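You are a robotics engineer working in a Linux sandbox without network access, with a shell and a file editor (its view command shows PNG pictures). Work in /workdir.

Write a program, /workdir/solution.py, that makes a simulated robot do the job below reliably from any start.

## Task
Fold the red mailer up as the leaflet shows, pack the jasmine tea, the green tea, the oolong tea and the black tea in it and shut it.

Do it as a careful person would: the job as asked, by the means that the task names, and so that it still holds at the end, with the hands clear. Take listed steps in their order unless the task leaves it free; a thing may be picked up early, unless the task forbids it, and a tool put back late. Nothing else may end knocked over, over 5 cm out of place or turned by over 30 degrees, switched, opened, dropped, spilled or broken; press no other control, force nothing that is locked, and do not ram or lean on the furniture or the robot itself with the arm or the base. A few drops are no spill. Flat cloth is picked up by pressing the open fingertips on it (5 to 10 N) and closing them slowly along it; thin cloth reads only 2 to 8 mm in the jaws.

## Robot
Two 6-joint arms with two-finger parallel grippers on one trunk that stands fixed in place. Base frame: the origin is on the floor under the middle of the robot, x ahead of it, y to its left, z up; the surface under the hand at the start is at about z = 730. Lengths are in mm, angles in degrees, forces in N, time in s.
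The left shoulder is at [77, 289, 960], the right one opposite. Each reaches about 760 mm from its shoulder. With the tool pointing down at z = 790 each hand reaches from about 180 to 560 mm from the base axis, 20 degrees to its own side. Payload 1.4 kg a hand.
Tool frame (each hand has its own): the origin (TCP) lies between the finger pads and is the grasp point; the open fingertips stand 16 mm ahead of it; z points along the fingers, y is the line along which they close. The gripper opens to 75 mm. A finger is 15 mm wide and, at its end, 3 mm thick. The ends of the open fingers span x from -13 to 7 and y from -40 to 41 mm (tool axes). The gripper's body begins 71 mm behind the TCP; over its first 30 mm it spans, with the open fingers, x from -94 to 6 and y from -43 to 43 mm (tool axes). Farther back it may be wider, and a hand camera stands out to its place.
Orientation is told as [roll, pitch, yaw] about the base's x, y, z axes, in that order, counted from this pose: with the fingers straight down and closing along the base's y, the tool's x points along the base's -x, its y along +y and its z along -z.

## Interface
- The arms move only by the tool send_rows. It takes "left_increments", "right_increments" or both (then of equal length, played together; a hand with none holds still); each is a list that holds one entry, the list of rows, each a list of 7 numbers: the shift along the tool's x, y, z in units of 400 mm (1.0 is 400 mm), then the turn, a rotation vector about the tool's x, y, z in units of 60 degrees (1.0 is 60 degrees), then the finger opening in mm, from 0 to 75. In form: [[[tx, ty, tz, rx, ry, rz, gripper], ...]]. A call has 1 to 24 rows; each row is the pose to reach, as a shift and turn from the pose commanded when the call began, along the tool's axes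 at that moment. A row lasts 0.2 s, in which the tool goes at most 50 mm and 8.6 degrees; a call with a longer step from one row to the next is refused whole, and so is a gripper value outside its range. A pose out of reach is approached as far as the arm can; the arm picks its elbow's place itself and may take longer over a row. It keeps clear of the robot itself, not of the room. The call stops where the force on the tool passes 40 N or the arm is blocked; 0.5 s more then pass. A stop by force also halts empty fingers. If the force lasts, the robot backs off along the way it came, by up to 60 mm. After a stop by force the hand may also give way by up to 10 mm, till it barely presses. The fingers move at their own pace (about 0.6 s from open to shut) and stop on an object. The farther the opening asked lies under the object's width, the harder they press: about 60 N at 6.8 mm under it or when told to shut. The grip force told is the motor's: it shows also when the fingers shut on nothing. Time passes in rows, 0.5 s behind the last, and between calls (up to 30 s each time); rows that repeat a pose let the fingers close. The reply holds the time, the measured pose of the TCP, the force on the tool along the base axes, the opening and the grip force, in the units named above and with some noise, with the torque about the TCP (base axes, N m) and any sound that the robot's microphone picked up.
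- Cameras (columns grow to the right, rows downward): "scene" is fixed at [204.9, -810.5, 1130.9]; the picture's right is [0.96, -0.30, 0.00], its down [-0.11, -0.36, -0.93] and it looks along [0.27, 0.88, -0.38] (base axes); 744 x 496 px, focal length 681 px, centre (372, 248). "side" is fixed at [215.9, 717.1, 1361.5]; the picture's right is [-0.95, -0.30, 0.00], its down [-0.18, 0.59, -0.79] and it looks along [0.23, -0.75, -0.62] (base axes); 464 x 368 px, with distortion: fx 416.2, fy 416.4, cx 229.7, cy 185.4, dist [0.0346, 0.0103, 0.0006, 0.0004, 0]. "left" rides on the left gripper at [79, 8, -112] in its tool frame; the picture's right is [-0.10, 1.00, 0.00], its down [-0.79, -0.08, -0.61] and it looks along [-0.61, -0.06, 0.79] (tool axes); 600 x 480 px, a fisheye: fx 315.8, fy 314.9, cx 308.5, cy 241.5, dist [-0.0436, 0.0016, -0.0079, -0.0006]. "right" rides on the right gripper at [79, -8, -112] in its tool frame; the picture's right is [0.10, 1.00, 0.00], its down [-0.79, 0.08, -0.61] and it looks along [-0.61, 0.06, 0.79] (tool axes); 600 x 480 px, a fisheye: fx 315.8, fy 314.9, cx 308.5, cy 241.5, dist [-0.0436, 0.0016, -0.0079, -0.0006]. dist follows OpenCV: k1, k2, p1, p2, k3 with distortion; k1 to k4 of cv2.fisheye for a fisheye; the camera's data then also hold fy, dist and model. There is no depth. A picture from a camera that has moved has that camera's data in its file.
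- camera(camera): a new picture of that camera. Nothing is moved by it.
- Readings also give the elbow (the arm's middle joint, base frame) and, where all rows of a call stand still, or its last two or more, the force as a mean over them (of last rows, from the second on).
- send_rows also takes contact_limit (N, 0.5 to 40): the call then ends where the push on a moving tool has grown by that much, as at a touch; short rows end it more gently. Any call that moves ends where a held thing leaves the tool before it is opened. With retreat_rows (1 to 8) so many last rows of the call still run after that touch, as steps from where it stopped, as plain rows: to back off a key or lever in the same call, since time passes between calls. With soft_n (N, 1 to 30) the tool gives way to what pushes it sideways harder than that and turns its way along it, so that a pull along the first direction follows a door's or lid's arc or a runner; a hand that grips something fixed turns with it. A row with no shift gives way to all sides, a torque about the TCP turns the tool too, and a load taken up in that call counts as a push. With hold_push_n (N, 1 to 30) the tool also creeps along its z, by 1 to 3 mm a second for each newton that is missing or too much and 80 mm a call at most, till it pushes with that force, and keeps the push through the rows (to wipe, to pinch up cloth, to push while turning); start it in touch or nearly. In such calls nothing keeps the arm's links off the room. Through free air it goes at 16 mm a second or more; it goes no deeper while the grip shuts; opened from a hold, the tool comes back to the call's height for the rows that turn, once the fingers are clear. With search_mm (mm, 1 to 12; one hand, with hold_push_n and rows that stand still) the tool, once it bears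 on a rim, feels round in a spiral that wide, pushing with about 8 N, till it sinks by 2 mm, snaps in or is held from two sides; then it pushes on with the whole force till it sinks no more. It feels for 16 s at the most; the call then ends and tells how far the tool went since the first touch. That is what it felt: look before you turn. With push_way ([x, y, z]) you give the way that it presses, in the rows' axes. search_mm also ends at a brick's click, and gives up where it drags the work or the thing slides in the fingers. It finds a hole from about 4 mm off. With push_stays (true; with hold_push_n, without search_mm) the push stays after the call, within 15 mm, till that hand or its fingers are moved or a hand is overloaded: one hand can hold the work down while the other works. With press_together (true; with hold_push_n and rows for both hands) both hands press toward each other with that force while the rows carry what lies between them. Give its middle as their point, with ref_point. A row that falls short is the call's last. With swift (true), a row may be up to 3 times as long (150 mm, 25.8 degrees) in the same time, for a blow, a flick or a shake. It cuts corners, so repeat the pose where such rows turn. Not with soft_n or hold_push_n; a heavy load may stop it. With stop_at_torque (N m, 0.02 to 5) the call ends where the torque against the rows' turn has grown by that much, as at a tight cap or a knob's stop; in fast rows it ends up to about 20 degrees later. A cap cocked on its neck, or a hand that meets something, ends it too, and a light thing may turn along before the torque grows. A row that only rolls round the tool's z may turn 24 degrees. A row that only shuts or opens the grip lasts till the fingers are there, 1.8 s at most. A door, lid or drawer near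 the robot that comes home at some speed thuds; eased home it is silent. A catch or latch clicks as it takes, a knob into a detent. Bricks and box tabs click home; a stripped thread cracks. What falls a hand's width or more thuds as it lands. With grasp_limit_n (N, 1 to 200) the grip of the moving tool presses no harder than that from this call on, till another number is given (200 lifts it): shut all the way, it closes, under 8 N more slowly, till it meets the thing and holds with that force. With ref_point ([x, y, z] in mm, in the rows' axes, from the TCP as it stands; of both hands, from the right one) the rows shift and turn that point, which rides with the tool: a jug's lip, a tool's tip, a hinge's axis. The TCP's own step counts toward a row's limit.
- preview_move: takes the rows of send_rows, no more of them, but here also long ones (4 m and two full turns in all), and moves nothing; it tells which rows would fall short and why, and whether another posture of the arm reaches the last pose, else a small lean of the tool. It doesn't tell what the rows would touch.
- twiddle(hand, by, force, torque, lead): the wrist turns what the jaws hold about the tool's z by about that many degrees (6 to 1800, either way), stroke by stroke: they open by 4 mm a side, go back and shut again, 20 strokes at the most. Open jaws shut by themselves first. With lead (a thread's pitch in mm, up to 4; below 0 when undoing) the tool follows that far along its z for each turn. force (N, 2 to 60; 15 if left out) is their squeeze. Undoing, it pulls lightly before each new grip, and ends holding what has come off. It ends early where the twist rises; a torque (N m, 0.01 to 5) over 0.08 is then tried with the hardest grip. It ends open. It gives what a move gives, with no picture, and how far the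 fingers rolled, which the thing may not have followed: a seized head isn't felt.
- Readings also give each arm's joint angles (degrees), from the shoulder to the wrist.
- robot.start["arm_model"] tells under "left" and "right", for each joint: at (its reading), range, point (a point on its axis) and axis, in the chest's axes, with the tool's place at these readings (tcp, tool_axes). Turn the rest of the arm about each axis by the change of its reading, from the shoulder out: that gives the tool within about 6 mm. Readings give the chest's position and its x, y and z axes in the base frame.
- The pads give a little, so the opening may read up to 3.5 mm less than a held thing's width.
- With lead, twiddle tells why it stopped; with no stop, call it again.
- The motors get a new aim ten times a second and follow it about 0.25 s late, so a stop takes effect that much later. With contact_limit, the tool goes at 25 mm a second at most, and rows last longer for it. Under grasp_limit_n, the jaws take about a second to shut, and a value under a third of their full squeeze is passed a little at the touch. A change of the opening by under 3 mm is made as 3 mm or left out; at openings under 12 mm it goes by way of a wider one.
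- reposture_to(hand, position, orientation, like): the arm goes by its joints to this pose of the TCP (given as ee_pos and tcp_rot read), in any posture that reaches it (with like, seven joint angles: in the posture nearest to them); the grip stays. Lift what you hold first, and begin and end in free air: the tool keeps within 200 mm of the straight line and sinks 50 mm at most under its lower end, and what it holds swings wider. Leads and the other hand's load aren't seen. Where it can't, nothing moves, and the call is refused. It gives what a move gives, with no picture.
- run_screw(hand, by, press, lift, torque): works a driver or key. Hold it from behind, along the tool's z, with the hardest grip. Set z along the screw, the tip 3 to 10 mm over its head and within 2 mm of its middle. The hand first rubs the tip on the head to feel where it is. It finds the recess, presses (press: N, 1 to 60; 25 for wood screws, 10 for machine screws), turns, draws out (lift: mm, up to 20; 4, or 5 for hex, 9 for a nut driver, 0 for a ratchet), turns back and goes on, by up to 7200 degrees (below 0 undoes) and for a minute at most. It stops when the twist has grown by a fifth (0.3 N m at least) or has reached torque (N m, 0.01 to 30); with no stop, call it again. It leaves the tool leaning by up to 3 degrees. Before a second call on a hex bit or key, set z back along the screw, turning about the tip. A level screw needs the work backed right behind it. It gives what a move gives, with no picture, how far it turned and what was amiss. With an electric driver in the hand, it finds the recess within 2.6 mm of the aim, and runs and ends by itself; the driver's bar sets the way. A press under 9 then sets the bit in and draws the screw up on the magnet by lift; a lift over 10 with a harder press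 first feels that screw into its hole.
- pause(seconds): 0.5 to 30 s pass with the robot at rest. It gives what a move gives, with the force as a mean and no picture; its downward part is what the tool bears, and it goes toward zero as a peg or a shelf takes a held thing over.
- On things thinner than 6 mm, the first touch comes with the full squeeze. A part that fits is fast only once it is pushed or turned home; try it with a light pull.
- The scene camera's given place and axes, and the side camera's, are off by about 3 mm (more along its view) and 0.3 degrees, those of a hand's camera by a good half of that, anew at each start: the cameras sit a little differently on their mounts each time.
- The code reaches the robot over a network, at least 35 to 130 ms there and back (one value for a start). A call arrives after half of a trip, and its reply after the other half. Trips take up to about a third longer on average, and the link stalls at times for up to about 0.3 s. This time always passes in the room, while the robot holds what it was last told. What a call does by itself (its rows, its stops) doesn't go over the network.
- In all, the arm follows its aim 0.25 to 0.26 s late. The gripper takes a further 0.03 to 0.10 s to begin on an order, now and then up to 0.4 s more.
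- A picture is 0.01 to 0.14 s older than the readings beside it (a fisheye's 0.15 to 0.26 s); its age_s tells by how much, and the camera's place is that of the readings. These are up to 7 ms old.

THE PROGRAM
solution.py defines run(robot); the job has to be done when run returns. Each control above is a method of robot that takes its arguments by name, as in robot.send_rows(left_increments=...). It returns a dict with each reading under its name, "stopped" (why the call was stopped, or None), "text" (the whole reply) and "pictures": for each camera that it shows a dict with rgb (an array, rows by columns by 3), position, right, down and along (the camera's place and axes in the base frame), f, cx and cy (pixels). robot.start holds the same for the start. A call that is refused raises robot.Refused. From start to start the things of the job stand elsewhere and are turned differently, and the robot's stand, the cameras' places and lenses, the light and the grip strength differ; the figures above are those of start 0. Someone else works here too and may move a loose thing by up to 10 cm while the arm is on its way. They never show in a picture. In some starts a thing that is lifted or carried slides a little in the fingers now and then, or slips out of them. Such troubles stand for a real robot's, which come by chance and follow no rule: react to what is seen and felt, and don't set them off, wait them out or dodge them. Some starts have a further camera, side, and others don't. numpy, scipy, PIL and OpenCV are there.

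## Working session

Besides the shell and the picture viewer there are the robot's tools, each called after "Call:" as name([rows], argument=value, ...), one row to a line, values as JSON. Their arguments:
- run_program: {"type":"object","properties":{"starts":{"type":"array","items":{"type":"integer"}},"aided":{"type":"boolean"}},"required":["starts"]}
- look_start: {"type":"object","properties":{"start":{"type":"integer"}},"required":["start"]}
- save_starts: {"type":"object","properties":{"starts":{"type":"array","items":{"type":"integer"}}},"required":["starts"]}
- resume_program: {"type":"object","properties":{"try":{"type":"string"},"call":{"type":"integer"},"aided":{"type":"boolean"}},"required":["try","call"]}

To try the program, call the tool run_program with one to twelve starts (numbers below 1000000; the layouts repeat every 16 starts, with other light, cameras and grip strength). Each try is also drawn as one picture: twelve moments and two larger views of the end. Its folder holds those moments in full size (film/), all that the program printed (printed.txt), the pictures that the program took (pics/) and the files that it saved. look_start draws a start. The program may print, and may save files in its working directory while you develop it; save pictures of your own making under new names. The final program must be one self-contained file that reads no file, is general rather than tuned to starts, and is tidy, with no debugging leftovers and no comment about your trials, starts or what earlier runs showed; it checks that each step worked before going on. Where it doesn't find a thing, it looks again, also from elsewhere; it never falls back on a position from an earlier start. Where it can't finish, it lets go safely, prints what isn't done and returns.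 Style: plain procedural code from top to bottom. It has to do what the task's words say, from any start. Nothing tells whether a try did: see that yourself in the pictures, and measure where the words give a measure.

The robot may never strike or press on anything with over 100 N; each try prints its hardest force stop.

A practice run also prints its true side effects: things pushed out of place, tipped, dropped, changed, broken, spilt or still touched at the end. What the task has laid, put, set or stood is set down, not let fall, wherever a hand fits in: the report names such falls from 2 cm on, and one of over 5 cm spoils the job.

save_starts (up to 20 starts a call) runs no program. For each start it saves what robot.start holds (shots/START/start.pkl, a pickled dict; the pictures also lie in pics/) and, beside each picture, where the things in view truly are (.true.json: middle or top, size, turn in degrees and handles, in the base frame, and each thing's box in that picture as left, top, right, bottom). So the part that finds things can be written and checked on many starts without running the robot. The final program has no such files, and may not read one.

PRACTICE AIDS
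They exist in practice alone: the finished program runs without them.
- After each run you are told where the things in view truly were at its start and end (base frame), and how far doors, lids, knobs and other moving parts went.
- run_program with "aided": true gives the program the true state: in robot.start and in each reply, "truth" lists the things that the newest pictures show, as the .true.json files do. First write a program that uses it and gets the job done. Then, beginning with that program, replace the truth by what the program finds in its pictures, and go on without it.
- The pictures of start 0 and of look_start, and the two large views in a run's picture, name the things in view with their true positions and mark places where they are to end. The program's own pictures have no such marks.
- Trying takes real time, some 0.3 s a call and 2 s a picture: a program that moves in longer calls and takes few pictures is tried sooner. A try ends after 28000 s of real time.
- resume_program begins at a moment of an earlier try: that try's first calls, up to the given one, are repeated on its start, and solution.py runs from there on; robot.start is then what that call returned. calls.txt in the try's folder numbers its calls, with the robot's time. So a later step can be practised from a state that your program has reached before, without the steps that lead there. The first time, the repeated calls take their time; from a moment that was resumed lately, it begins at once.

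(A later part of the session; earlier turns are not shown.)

```bash
cd /workdir; ls; wc -l src/*.py core.py; cat build.py; cat exp.py; cat solution.py
```

```text
__pycache__
build.py
core.py
dev.py
dry.py
exp.py
geo.py
kin0.py
lib0.py
lib1.py
old
pics
runs
shots
solution.py
src
start0
steps.py
tmp
vis0.py
    93 src/a_math.py
    96 src/b_model.py
   408 src/c_arm.py
   368 src/d_see.py
   275 src/e_job.py
   676 src/f_steps.py
    83 src/g_run.py
  1999 core.py
  3998 total
import glob
src=''.join(open(f).read() for f in sorted(glob.glob('/workdir/src/[a-z]_*.py')))
open('/workdir/core.py','w').write(src)
from dev import *
core.look=look; core.show=show; core.state=state
def slow_push(h, poses, forces, point=TIP, hold=0, n=2):
    for i in range(0,len(poses),n):
        _push(h,poses[i:i+n],forces[i:i+n],point,hold if i+n>=len(poses) else 0)
        a=s.arm[h]; o=OTHER[h]
        print('aim',apply(inv(s.box)@a.aim,point).round(),'err',(tip(h,point)-apply(inv(s.box)@a.aim,point)).round(),'ff',(a.force@s.box[:3,:3]).round(1),'holder',(tip(o)-apply(inv(s.box)@s.arm[o].aim,TIP)).round(),end=' '); state()
_push=core.push
def slow(on=True): core.push=slow_push if on else _push
core.slow=slow
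core.true_angles=true_angles; core.true_box=true_box
import sys; sys.path.insert(0,'/workdir')
from exp import *
def run(robot): s.keep=0; core.slow(); part(robot,'left_ears','left_ears')
```

```bash
cd /workdir; cat src/a_math.py src/b_model.py src/c_arm.py
```

```text
import re
from contextlib import suppress
from itertools import product
from types import SimpleNamespace

import cv2
import numpy as np
from scipy.optimize import least_squares
from scipy.spatial.transform import Rotation

L, R = 'left', 'right'
HANDS = (L, R)
SIDE = {L: 1, R: -1}
OTHER = {L: R, R: L}
X, Y, Z = np.eye(3)
DOWN = np.diag([-1., 1, -1])
TIP, THROAT = (2, 0, 16), (13, 0, -72)
inv, norm = np.linalg.inv, np.linalg.norm
s = SimpleNamespace()


class Trouble(Exception):
    """A move could not be made as planned."""


# ---------------------------------------------------------------- poses

def rotm(axis, angle):
    K = np.array([[0, -axis[2], axis[1]], [axis[2], 0, -axis[0]], [-axis[1], axis[0], 0]])
    return np.eye(3) + np.sin(angle) * K + (1 - np.cos(angle)) * K @ K


def turn(axis, degrees):
    return rotm(axis, np.radians(degrees))


def rotvec(M):
    v = np.array([M[2, 1] - M[1, 2], M[0, 2] - M[2, 0], M[1, 0] - M[0, 1]]) / 2
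    n = norm(v)
    return v if n < 1e-9 else v / n * np.arctan2(n, (np.trace(M[:3, :3]) - 1) / 2)


def unrotvec(v):
    n = norm(v)
    return rotm(v / n, n) if n > 1e-12 else np.eye(3)


def rigid(p, rot=np.eye(3)):
    M = np.eye(4)
    M[:3, :3], M[:3, 3] = rot, p
    return M


def twist(x):
    return rigid(x[:3], unrotvec(x[3:]))


def square(rot):
    U, _, V = np.linalg.svd(rot)
    return U @ V


def apply(M, points):
    return np.asarray(points, float) @ M[:3, :3].T + M[:3, 3]


def between(A, B, t):
    return rigid(A[:3, 3] + (B[:3, 3] - A[:3, 3]) * t, A[:3, :3] @ unrotvec(rotvec(A[:3, :3].T @ B[:3, :3]) * t))


def apart(A, B):
    return norm(A[:3, 3] - B[:3, 3]), np.degrees(norm(rotvec(A[:3, :3].T @ B[:3, :3])))


def on_table(x, y, heading):
    return rigid([x, y, s.table], turn(Z, heading))


def heading(M):
    return np.degrees(np.arctan2(M[1, 0], M[0, 0]))


def wrap(degrees, period=360):
    return (degrees + period / 2) % period - period / 2


def cos(degrees):
    return np.cos(np.radians(degrees))


def sin(degrees):
    return np.sin(np.radians(degrees))


# ---------------------------------------------------------------- the mailer
# Its frame has the origin under the middle of the floor, x toward the lid and z up.
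# A panel is (parent, point of its crease, direction away from the crease, outline when flat).

def mailer_panels():
    def whole(half):
        return half + [(u, -v) for u, v in half[::-1]]

    panels = {
        'floor': (None, None, None, whole([(-56, 92), (56, 92)])),
        'front': ('floor', (-56, 0), (-1, 0), whole([(-56, 90), (-114.5, 90), (-114.5, 10), (-111.5, 7), (-104.5, 2)])),
        'back': ('floor', (56, 0), (1, 0), whole([(56, 90), (114.7, 90)])),
        'lid': ('back', (114.7, 0), (1, 0), whole([(114.7, 83.3), (224, 83.3)])),
        'tuck': ('lid', (224, 0), (1, 0), whole([(224, 78.5), (258, 78.5), (265, 77), (272, 72.5), (276, 66), (277.5, 58)]))}
    ear = [(59, 89), (112.5, 89), (111, 116), (97, 141.3), (62, 141.3), (59, 138)]
    wing = [(118.5, 82), (120, 93), (125, 103), (135, 114), (148, 123.5), (163, 132.5), (202.5, 132.5), (218.5, 84), (218.5, 82)]
    for side, g in SIDE.items():
        for name, parent, crease, outline in (
                ('front ear', 'front', 89, [(-u, v) for u, v in ear]),
                ('back ear', 'back', 89, ear),
                ('outer', 'floor', 92, [(-57, 92), (57, 92), (57, 150.5), (-57, 150.5)]),
                ('top', side + ' outer', 150.5, [(-55, 150.5), (55, 150.5), (55, 156.3), (-55, 156.3)]),
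                ('inner', side + ' top', 156.3, [(-53.5, 156.3), (53.5, 156.3), (50.7, 213.3), (-50.7, 213.3)]),
                ('wing', 'lid', 82, wing)):
            panels[f'{side} {name}'] = (parent, (0, g * crease), (0, g), [(u, g * v) for u, v in outline])
    return panels


def flat_maps():
    """Maps of the flat blank, a pixel to the mm: which panel lies there, and how far each panel is."""
    label = np.full((900, 900), 255, np.uint8)
    far = []
    for k, panel in enumerate(PANELS.values()):
        mask = np.zeros((900, 900), np.uint8)
        cv2.fillPoly(mask, [np.int32((np.array(panel[3])[:, ::-1] + 450) * 16)], 1, shift=4)
        label[mask > 0] = k
        far.append(cv2.distanceTransform(1 - mask, cv2.DIST_L2, 5))
    return label, np.array(far)


def rim_points():
    """Points round every panel: panel number, place, outward normal, and whether the card is cut there."""
    out = []
    for k, panel in enumerate(PANELS.values()):
        A = np.array(panel[3], float)
        B = np.roll(A, -1, 0)
        sense = np.sign((A[:, 0] * B[:, 1] - A[:, 1] * B[:, 0]).sum())
        for a, b in zip(A, B):
            count = int(norm(b - a) / 5)
            n = np.array([b[1] - a[1], a[0] - b[0]]) * sense / norm(b - a)
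            for t in (np.arange(count) + .5) / max(count, 1):
                p = a + (b - a) * t
                out.append([k, *p, 1, *n, 0, LABEL[tuple(np.int32(p + n * 1.4 + 450.5))] in (255, k)])
    out = np.array(out)
    return out[:, 0].astype(int), out[:, 1:4], out[:, 4:7], out[:, 7] > 0


PANELS = mailer_panels()
NAMES = list(PANELS)
LABEL, FAR = flat_maps()
RIM_PANEL, RIM_POINT, RIM_NORMAL, RIM_CUT = rim_points()
CREASE = dict(front=1.8, tuck=1.7, ear=.52, wing=1.05)  # N mm to the degree
TEA = np.array([46., 70, 20])
# Colours as tint() gives them, counted from the table's: mean and spread.
TABLE_TINT = (0, 0, -.1), (.028, .04, .3)
TEA_TINT = {'jasmine tea': ((-.08, .115, .17), (.055, .06, .3)), 'green tea': ((-.5, -.22, -.2), (.18, .22, .7)),
            'oolong tea': ((-.46, .62, -.4), (.18, .2, .7)), 'black tea': ((.04, -.05, -1.3), (.2, .22, .3))}


def folded(angles):
    """For each panel the transform from the flat blank to where these crease angles put it."""
    out = {}
    for name, (parent, p, d, _) in PANELS.items():
        out[name] = out[parent] if parent else np.eye(4)
        if parent and angles.get(name):
            rot, p = turn([d[1], -d[0], 0], angles[name]), np.array([*p, 1.])
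            out[name] = out[parent] @ rigid(p - rot @ p, rot)
    return np.array(list(out.values()))


def lineage(name):
    """A panel and those between it and the floor."""
    return [name, *lineage(PANELS[name][0])] if name else []


def carried(name, angles):
    return folded(angles)[NAMES.index(name)]


def card_distance(points, folds):
    """Distance from each point (mailer frame) to each panel."""
    q = (points[None] - folds[:, None, :3, 3]) @ folds[:, :3, :3]
    i = np.clip(q[..., :2] + 450.5, 0, 899).astype(int)
    return np.hypot(FAR[np.arange(len(folds))[:, None], i[..., 0], i[..., 1]], q[..., 2] - 1) - 1


# ---------------------------------------------------------------- the arms

JOINTS = [0, 1, 3, 4, 5, 6]
STIFFNESS = np.array([80, 80, 80, 10, 10, 10.])
PLAY = np.radians([.18, 0, 0, 0, .13, .1])
SAG = np.radians([0, 0, .1, .3, .1, 0])
FINGER = np.array([(5.5, 14.5), (-1.5, 14.5), (5, 5), (-10, 5), (4, -5), (-8, -5), (-18, -5), (3, -15), (-12, -15), (-26, -15),
                   (2, -27), (-18, -27), (-38, -27), (0, -39), (-25, -39), (-55, -39), (-2, -51), (-25, -51), (-50, -51),
                   (-75, -48), (-95, -51)])
PALM = np.array([(x, y, -76, 16) for x in (-80, -56, -32, -8) for y in (-30, 0, 30)] + [(-72, 0, -98, 18)]
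                + [(-44, 0, z, 31) for z in (-100, -125, -150)] + [(15, 0, -122, 8), (45, 0, -122, 8), (85, 0, -120, 22)])


def read_chain(start, h):
    m = start['arm_model'][h]
    chest = rigid(np.round(start['chest position']), square(np.array(start['chest axes']).T))
    axes = np.array(m['axis'])[JOINTS] @ chest[:3, :3].T
    return SimpleNamespace(zero=np.radians(m['at'])[JOINTS], points=apply(chest, m['point'])[JOINTS],
                           axes=axes / norm(axes, axis=1)[:, None],
                           tool=chest @ rigid(m['tcp'], square(np.array(m['tool_axes']).T)))


def corrected(chain, offsets, base):
    return SimpleNamespace(zero=chain.zero - offsets, points=apply(base, chain.points),
                           axes=chain.axes @ base[:3, :3].T, tool=base @ chain.tool)


def forward(chain, q):
    """Tool pose, and the places and directions of the joint axes."""
    rot, shift, points, axes = np.eye(3), np.zeros(3), [], []
    for axis, point, angle in zip(chain.axes, chain.points, q - chain.zero):
        axes.append(rot @ axis)
        points.append(rot @ point + shift)
        step = rotm(axis, angle)
        shift = shift + rot @ (point - step @ point)
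        rot = rot @ step
    return rigid(shift, rot) @ chain.tool, np.array(points), np.array(axes)


def jacobian(chain, q):
    M, points, axes = forward(chain, q)
    return M, np.vstack([np.cross(axes, M[:3, 3] - points).T, axes.T])


def inverse(chain, M, q):
    """Joint angles near q for the tool pose M; None where there are none."""
    weight = np.array([1, 1, 1, 200, 200, 200.])
    for _ in range(30):
        F, J = jacobian(chain, q)
        e = np.r_[M[:3, 3] - F[:3, 3], rotvec(M[:3, :3] @ F[:3, :3].T)] * weight
        if np.abs(e).max() < .02:
            return q
        J = J * weight[:, None]
        d = np.linalg.solve(J.T @ J + np.eye(6) * 4, J.T @ e)
        q = q + d * min(1, .4 / np.abs(d).max())
    return None


def gravity(chain, q):
    """Torque (N m) of the arm's weight about each joint."""
    M, P, axes = forward(chain, q)
    centres = np.array([(P[1] + P[2]) / 2, (P[2] + P[3]) / 2, P[4], M[:3] @ [-35, 0, -110, 1]])
    masses = np.array([1.2, 1, .8, 1]) * (np.arange(6)[:, None] <= [1, 2, 3, 5])
    return -np.cross(axes, masses @ centres - masses.sum(1)[:, None] * P)[:, 2] / 102


def spare(a, q):
    """Degrees left to the nearest joint limit."""
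    return -99 if q is None else np.degrees(np.minimum(q - a.range[:, 0], a.range[:, 1] - q)).min()


def posture(h, M):
    """Joint angles for the true tool pose M, in the arm's usual posture."""
    a = s.arm[h]
    wrist = M[:3] @ [-44, 0, -150, 1] - a.read.points[0]
    q = np.radians([0, 35, 95, 45, 90, 0])
    q[0] = -np.arctan2(wrist[1], wrist[0])
    F, _, axes = forward(a.true, q)
    q[5] = np.clip(rotvec(M[:3, :3] @ F[:3, :3].T) @ axes[5], -2, 2)
    return inverse(a.true, M, q)


def within_limits(h, q):
    """Joint angles that keep the fingertips where q has them, with the wrist turned back from its limits."""
    a = s.arm[h]
    if spare(a, q) < -12:
        raise Trouble(f'the {h} hand cannot take that pose')
    goal, kept = apply(forward(a.true, q)[0], TIP), np.clip(q, *(a.range + np.radians([4.5, -4.5])).T)
    for _ in range(4 * (kept != q).any()):
        M, points, axes = forward(a.true, kept)
        kept[:3] += np.linalg.solve(np.cross(axes[:3], apply(M, TIP) - points[:3]).T, goal - apply(M, TIP))
    return kept


def hand_balls(gap):
    """Balls (x, y, z, radius) that fill the gripper and its camera, in the tool frame."""
    r = np.minimum((3 + (14.5 - FINGER[:, 1]) * .28) / 2, np.interp(FINGER[:, 0], [-95, -50], [6, 11]))
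    rails = [(x, g * max(54 - gap / 2, 30), -78, 8) for x in (-6, -82) for g in (-1, 1)]
    return np.vstack([np.c_[FINGER[:, 0], g * (gap / 2 + r), FINGER[:, 1], r] for g in (-1, 1)] + [PALM, rails])


def arm_balls(chain, q, gap):
    M, P, axes = forward(chain, q)
    hand = hand_balls(gap)
    out = axes[4] * np.sign(axes[4] @ (P[4] - P[5]))
    links = [(*(P[4] + out * k), 31) for k in (-35, -5, 20)] + [(*((P[3] + P[4]) / 2), 35)]
    links += [(*(P[3] + (P[2] - P[3]) * k), 42) for k in np.linspace(0, 1, 6)]
    return np.vstack([np.c_[apply(M, hand[:, :3]), hand[:, 3]], links])


def balls_now(h):
    a = s.arm[h]
    return arm_balls(a.true, a.q, a.gap)


def upper_arm(h):
    points = forward(s.arm[h].true, s.arm[h].q)[1]
    return np.c_[np.linspace(points[1], points[2], 8), np.full(8, 42)]


def ball_gap(A, B):
    return (norm(A[:, None, :3] - B[None, :, :3], axis=2) - A[:, None, 3] - B[None, :, 3]).min()


def room(balls, other, folds):
    """Distances from an arm to the other arm, the robot's stand, the leaflet, the table, the mailer and the teas."""
    p, r = balls[:, :3], balls[:, 3]
    height = p[:, 2] - s.table
    out = {'arm': ball_gap(balls, other) - 10,
           'stand': (np.hypot(np.maximum(p[:, 0] - 170, 0), np.maximum(p[:, 2] - 850, 0)) - r).min(),
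           'leaflet': (s.far + .4 * height - p[:, 0] - r).min(),
           'table': (height - r).min(),
           'mailer': (card_distance(apply(inv(s.box), p), folds) - r).min()}
    for name, place in s.teas.items():
        out[name] = (norm(np.maximum(np.abs(apply(inv(place), p) - [0, 0, 10]) - TEA / 2, 0), axis=1) - r).min()
    return out


def ease(h, poses, gap=40, but=None):
    """How well an arm takes these poses: the least of the degrees to a joint's limit and the mm to anything in the way."""
    a, q, least = s.arm[h], None, 99
    beyond = max(0, s.teas[but][0, 3] + 60 - s.far) if but else 0
    for M in poses:
        q = posture(h, M) if q is None else inverse(a.true, M, q)
        if spare(a, q) < 0:
            return -99
        gaps = room(arm_balls(a.true, q, gap), np.zeros((1, 4)), np.eye(4)[None])
        least = min(least, spare(a, q), np.degrees(q[2]) - 38, gaps['stand'], gaps['leaflet'] + beyond,
                    *(gaps[name] + 9 for name in s.teas if name != but))
    return least


# ---------------------------------------------------------------- talking to the robot

def reading(reply, h):
    rot = Rotation.from_euler('xyz', reply[h + '_tcp_rot'], degrees=True).as_matrix()
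    return rigid(reply[h + '_ee_pos'], rot @ DOWN)


def camera_pose(picture):
    return rigid(picture['position'], square(np.stack([picture[k] for k in ('right', 'down', 'along')], 1)))


def note(reply):
    """Keep the reply, and where the joints truly stand, with their play and sag."""
    s.reply = reply
    s.heard += reply['text'].lower().count('click')
    for h, a in s.arm.items():
        rough = np.radians(reply[h + '_joint angles'])[JOINTS]
        q = inverse(a.read, reading(reply, h), rough)
        q = rough if q is None else q
        a.play = np.clip(a.play - (q - a.motors), -PLAY, PLAY)
        a.motors = q
        a.q = q + a.play + SAG * gravity(a.read, q)


def call(name, **arguments):
    try:
        reply = getattr(s.robot, name)(**arguments)
    except s.robot.Refused as refusal:
        raise Trouble(f'{name} was refused: {refusal}')
    if name != 'camera':
        note(reply)
    return reply


def tool(h):
    return forward(s.arm[h].true, s.arm[h].q)[0]


def tip(h, point=TIP):
    """Where a point of the tool is, in the mailer's frame."""
    return apply(inv(s.box) @ tool(h), point)


def opening(h):
    return s.reply[h + '_finger_gap']


def rest(h):
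    """Drop the push of a hand and make its commanded pose known again."""
    a, M = s.arm[h], reading(s.reply, h)
    call('reposture_to', hand=h, position=M[:3, 3].tolist(),
         orientation=Rotation.from_matrix(M[:3, :3] @ DOWN).as_euler('xyz', degrees=True).tolist())
    a.command, a.aim, a.aim_q, a.force, a.way = M, tool(h), a.q, np.zeros(3), np.zeros(6)


def begin(robot):
    start = robot.start
    s.robot, s.arm, s.heard, s.table, s.angles, s.teas, s.sightings = robot, {}, 0, 730., {}, {}, []
    s.far, s.calibrated, s.curled, s.latched, s.packed, s.missed = 650, False, set(), set(), [], []
    s.fixed = {c: camera_pose(p) for c, p in start['pictures'].items() if c not in HANDS}
    for h in HANDS:
        chain, mount = read_chain(start, h), inv(reading(start, h)) @ camera_pose(start['pictures'][h])
        s.arm[h] = SimpleNamespace(read=chain, true=chain, range=np.radians(start['arm_model'][h]['range'])[JOINTS],
                                   motors=np.radians(start[h + '_joint angles'])[JOINTS], play=np.zeros(6),
                                   gap=start[h + '_finger_gap'], lever=TIP, holds=None, told_mount=mount, mount=mount)
    note(start)
    for h in HANDS:
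        rest(h)


def send(plans, **options):
    """Turn planned joint angles into rows and send them. The robot's stop for a thing that has left the jaws is passed
    over where they are not meant to hold anything, and so is its stop for a blocked arm at the end of a wanted press."""
    poses = [{h: (forward(s.arm[h].read, row.told)[0], row.gap) for h, row in zip(plans, rows)} for rows in zip(*plans.values())]
    pressing, repeats = any(rows[-1].force.any() or s.arm[h].holds for h, rows in plans.items()), 0
    while poses:
        rows, last = [], {h: s.arm[h].command for h in plans}
        for i, pose in enumerate(poses):
            parts = int(max(max(np.divide(apart(last[h], pose[h][0]), (48, 8.3))) for h in plans)) + 1
            rows += [(i + (k + 1) // parts, {h: (between(last[h], M, (k + 1) / parts), gap) for h, (M, gap) in pose.items()})
                     for k in range(parts)]
            last = {h: pose[h][0] for h in plans}
        rows, arguments = rows[:24], {}
        for h in plans:
            steps = [(inv(s.arm[h].command) @ row[h][0], row[h][1]) for _, row in rows]
            arguments[h + '_increments'] = [[[*(D[:3, 3] / 400).tolist(), *(np.degrees(rotvec(D)) / 60).tolist(), float(np.clip(gap, 0, 75))]
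                                             for D, gap in steps]]
        reply = call('send_rows', **arguments, **options)
        stop = re.search(r'stopped in row (\d+)', reply['text'])
        done, end = rows[min(int(stop[1]), len(rows)) - 1 if stop else -1]
        parted = any(f'({h} hand): the held thing left' in reply['text'] and not a.holds for h, a in s.arm.items())
        pressed = 'was blocked' in reply['text'] and pressing and end is rows[-1][1]
        for h in plans:
            s.arm[h].command, s.arm[h].gap = end[h][0], end[h][1]
        idle = {h: a.command for h, a in s.arm.items() if h not in plans and a.force.any() and reply['stopped']}
        for h, a in s.arm.items() if reply['stopped'] else ():
            a.command = reading(reply, h)
        if 'short by' in reply['text'] or reply['stopped'] and not parted and not pressed:
            raise Trouble(f"the move ended early: {reply['stopped'] or 'out of reach'}")
        for h, M in idle.items():
            a = s.arm[h]
            send({h: [SimpleNamespace(told=inverse(a.read, M, a.motors), gap=a.gap, force=a.force)]})
        again = parted or pressed and not repeats and 'hold_push_n' not in options
        poses, repeats = poses[min(done, len(poses) - 1) if again else done:], repeats + pressed


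def plan(h, path, gaps=None, forces=None, hold=1, lever=None, against=None):
    """Commands that lead the tool through true poses. They run ahead by the joints' friction, by the forces wanted at
    the tool's point lever, and by what it takes to withstand the pushes (place, force) listed in against."""
    a = s.arm[h]
    count = len(path)
    lever = a.lever if lever is None else lever

    def per_row(value, now):
        value = np.array(now if value is None else value, float)
        if value.ndim == np.ndim(now):
            value = np.linspace(now, value, count + 1)[1:]
        return list(value) + [value[-1]] * (count + hold - len(value))

    q, rows = a.aim_q, []
    since, way = q if a.force.any() else a.q, a.way
    for i, (M, gap, force) in enumerate(zip(list(path) + [path[-1]] * hold, per_row(gaps, a.gap), per_row(forces, a.force))):
        q = within_limits(h, inverse(a.true, M, q))
        moving = np.abs(q - since) > np.radians(.12)
        way = np.where(moving, np.sign(q - since), way * (.6 if i < count else 1))
        since = np.where(moving, q, since)
        load = gravity(a.true, q)
        friction = np.radians([.4, .35, .3, .9, .95, 1] + np.abs(load) * [0, .1, .11, .25, 1, 0])
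        wrench = np.r_[force, np.cross(M[:3, :3] @ lever, force)]
        if against:
            place, push = against[min(i, count - 1)]
            wrench -= np.r_[push, np.cross(place - M[:3, 3], push)]
        told = q - SAG * load + way * (friction + PLAY) + jacobian(a.true, q)[1].T @ wrench / 1000 / STIFFNESS
        told = np.clip(told, *(a.range + np.radians([1.3, -1.3])).T)
        rows.append(SimpleNamespace(aim=M, q=q, told=told, gap=gap, force=force, lever=lever, way=way))
    return rows


def play(plans, **options):
    """Run the plans of one hand or of both."""
    for i in range(len(next(iter(plans.values())))):
        true, told = [], []
        for h, a in s.arm.items():
            row = plans[h][i] if h in plans else SimpleNamespace(q=a.q, told=a.motors, gap=a.gap)
            true.append(arm_balls(a.true, row.q, row.gap))
            told.append(arm_balls(a.read, row.told, row.gap))
        if min(ball_gap(*true), ball_gap(*told) + 15) < 3:
            raise Trouble('the hands would meet')
    send(plans, **options)
    for h, rows in plans.items():
        a, end = s.arm[h], rows[-1]
        a.aim, a.aim_q, a.force, a.lever, a.way = end.aim, end.q, end.force, end.lever, end.way
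    for h, a in s.arm.items():
        if a.holds and opening(h) < .7:
            raise Trouble(f'the {h} hand has lost the {a.holds[0]}')


def follow(h, path, gaps=None, forces=None, hold=1, lever=None, **options):
    play({h: plan(h, path, gaps, forces, hold, lever)}, **options)


def go(h, *poses, step=30, gap=None, force=None, hold=1, **options):
    """Straight moves through the poses, at most step mm to a row."""
    path, A = [], s.arm[h].aim
    for B in poses:
        count = int(max(np.divide(apart(A, B), (step, 6)))) + 1
        path += [between(A, B, (i + 1) / count) for i in range(count)]
        A = B
    follow(h, path, gap, force, hold, **options)


def backed(M, back=0, up=0):
    """The tool pose M drawn back along the fingers and lifted."""
    return rigid([0, 0, up]) @ M @ rigid([0, 0, -back])


def travel(h, M, gap=None, hold=2):
    """A free move to M by way of the joints, round whatever is known to be in the way."""
    a = s.arm[h]
    gap = a.gap if gap is None else gap
    first, last = a.aim_q, within_limits(h, posture(h, M))
    if norm(first - last) < .01 and gap == a.gap:
        return
    if tool(OTHER[h])[2, 3] > s.table + 240 and ball_gap(arm_balls(a.true, last, gap), balls_now(OTHER[h])) < 60:
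        travel(OTHER[h], rigid([290, -SIDE[h] * 430, 1010], turn(Y, -25) @ DOWN))
    other, folds = balls_now(OTHER[h]), folded(s.angles)

    def free(q):
        balls = arm_balls(a.true, q, max(gap, a.gap, 46 * bool(a.holds)))
        if a.holds:
            corners = apply(forward(a.true, q)[0] @ inv(a.holds[1]), [(x, y, 10) for x in (-13, 13) for y in (-25, 0, 25)])
            balls = np.vstack([balls, np.c_[corners, np.full(6, 12)]])
        return np.array(list(room(balls, other, folds).values()))

    def leg(p, q, step):
        count = int(max(np.divide(apart(forward(a.true, p)[0], forward(a.true, q)[0]), (step, step / 6)).max(),
                        np.degrees(np.abs(q - p).max()) * 6 / step)) + 1
        return list(np.linspace(p, q, count + 1)[1:])

    ends = [(forward(a.true, q)[0], free(q)) for q in (first, last)]

    def passable(p, q):
        for k in leg(p, q, 18)[::-1]:
            here = forward(a.true, k)[0]
            need = np.minimum(20, np.min([gaps - 2 + .1 * apart(end, here)[0] for end, gaps in ends], 0))
            if (free(k) < need).any():
                return False
        return True

    def detours(end):
        poses = [backed(end, back, up) for back, up in ((0, 30), (40, 0), (20, 60), (80, 0), (50, 110), (120, 40), (0, 170))]
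        return [q for q in (posture(h, P) for P in poses) if spare(a, q) > 4]

    route = [first, last]
    if not passable(first, last):
        outs = [first] + [q for q in detours(ends[0][0]) if passable(first, q)]
        ins = [last] + [q for q in detours(ends[1][0]) if passable(q, last)]
        pairs = sorted(((p, q) for p in outs for q in ins), key=lambda pq: norm(pq[0] - first) + norm(pq[1] - last))
        route = next(([first, p, q, last] for p, q in pairs if passable(p, q)), None)
        for height in (900, 970):
            for y in (150, 300, 420):
                via = posture(h, rigid([360, SIDE[h] * y, height], turn(Y, -20) @ DOWN)) if route is None else None
                p = None if via is None else next((p for p in outs if passable(p, via)), None)
                q = None if p is None else next((q for q in ins if passable(via, q)), None)
                route = route if q is None else [first, p, via, q, last]
        if route is None:
            raise Trouble(f'no free way for the {h} hand')
    joints = [k for p, q in zip(route, route[1:]) if p is not q for k in leg(p, q, 40) + [q]]
    follow(h, [forward(a.true, q)[0] for q in joints], gap, np.zeros(3), hold)


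def attitude(h, yaw=0, pitch=0, lean=0):
    """Yaw turns the fingers' sloping side inward, pitch points them toward that side, lean points them inward."""
    return turn(Z, -SIDE[h] * yaw) @ turn(Y, -pitch) @ turn(X, -SIDE[h] * lean)


def at(p, rot, point=TIP, frame=None):
    """The tool pose that has the given point of the tool at p of the mailer's frame."""
    rot = rot @ DOWN
    return (s.box if frame is None else frame) @ rigid(np.array(p, float) - rot @ point, rot)


def pointing(azimuth, tilt, spin=0):
    """The fingers tilted from straight down toward an azimuth, after a spin about the vertical."""
    return turn(Z, azimuth) @ turn(Y, -tilt) @ turn(Z, spin - azimuth)


def grasp(name, along, reach, slant=0, toe=1):
    """The tool round a panel of the flat blank: the tips reach mm from its crease, the fingers slanted along the crease."""
    _, p, d, _ = PANELS[name]
    d = np.array([*d, 0.])
    e = np.abs(np.cross(Z, d))
    x, z = -toe * (e * cos(slant) + d * sin(slant)), e * sin(slant) - d * cos(slant)
    rot = np.stack([x, np.cross(z, x), z], 1)
    return rigid([*p, 1] + d * reach + e * along - rot @ TIP, rot)
```

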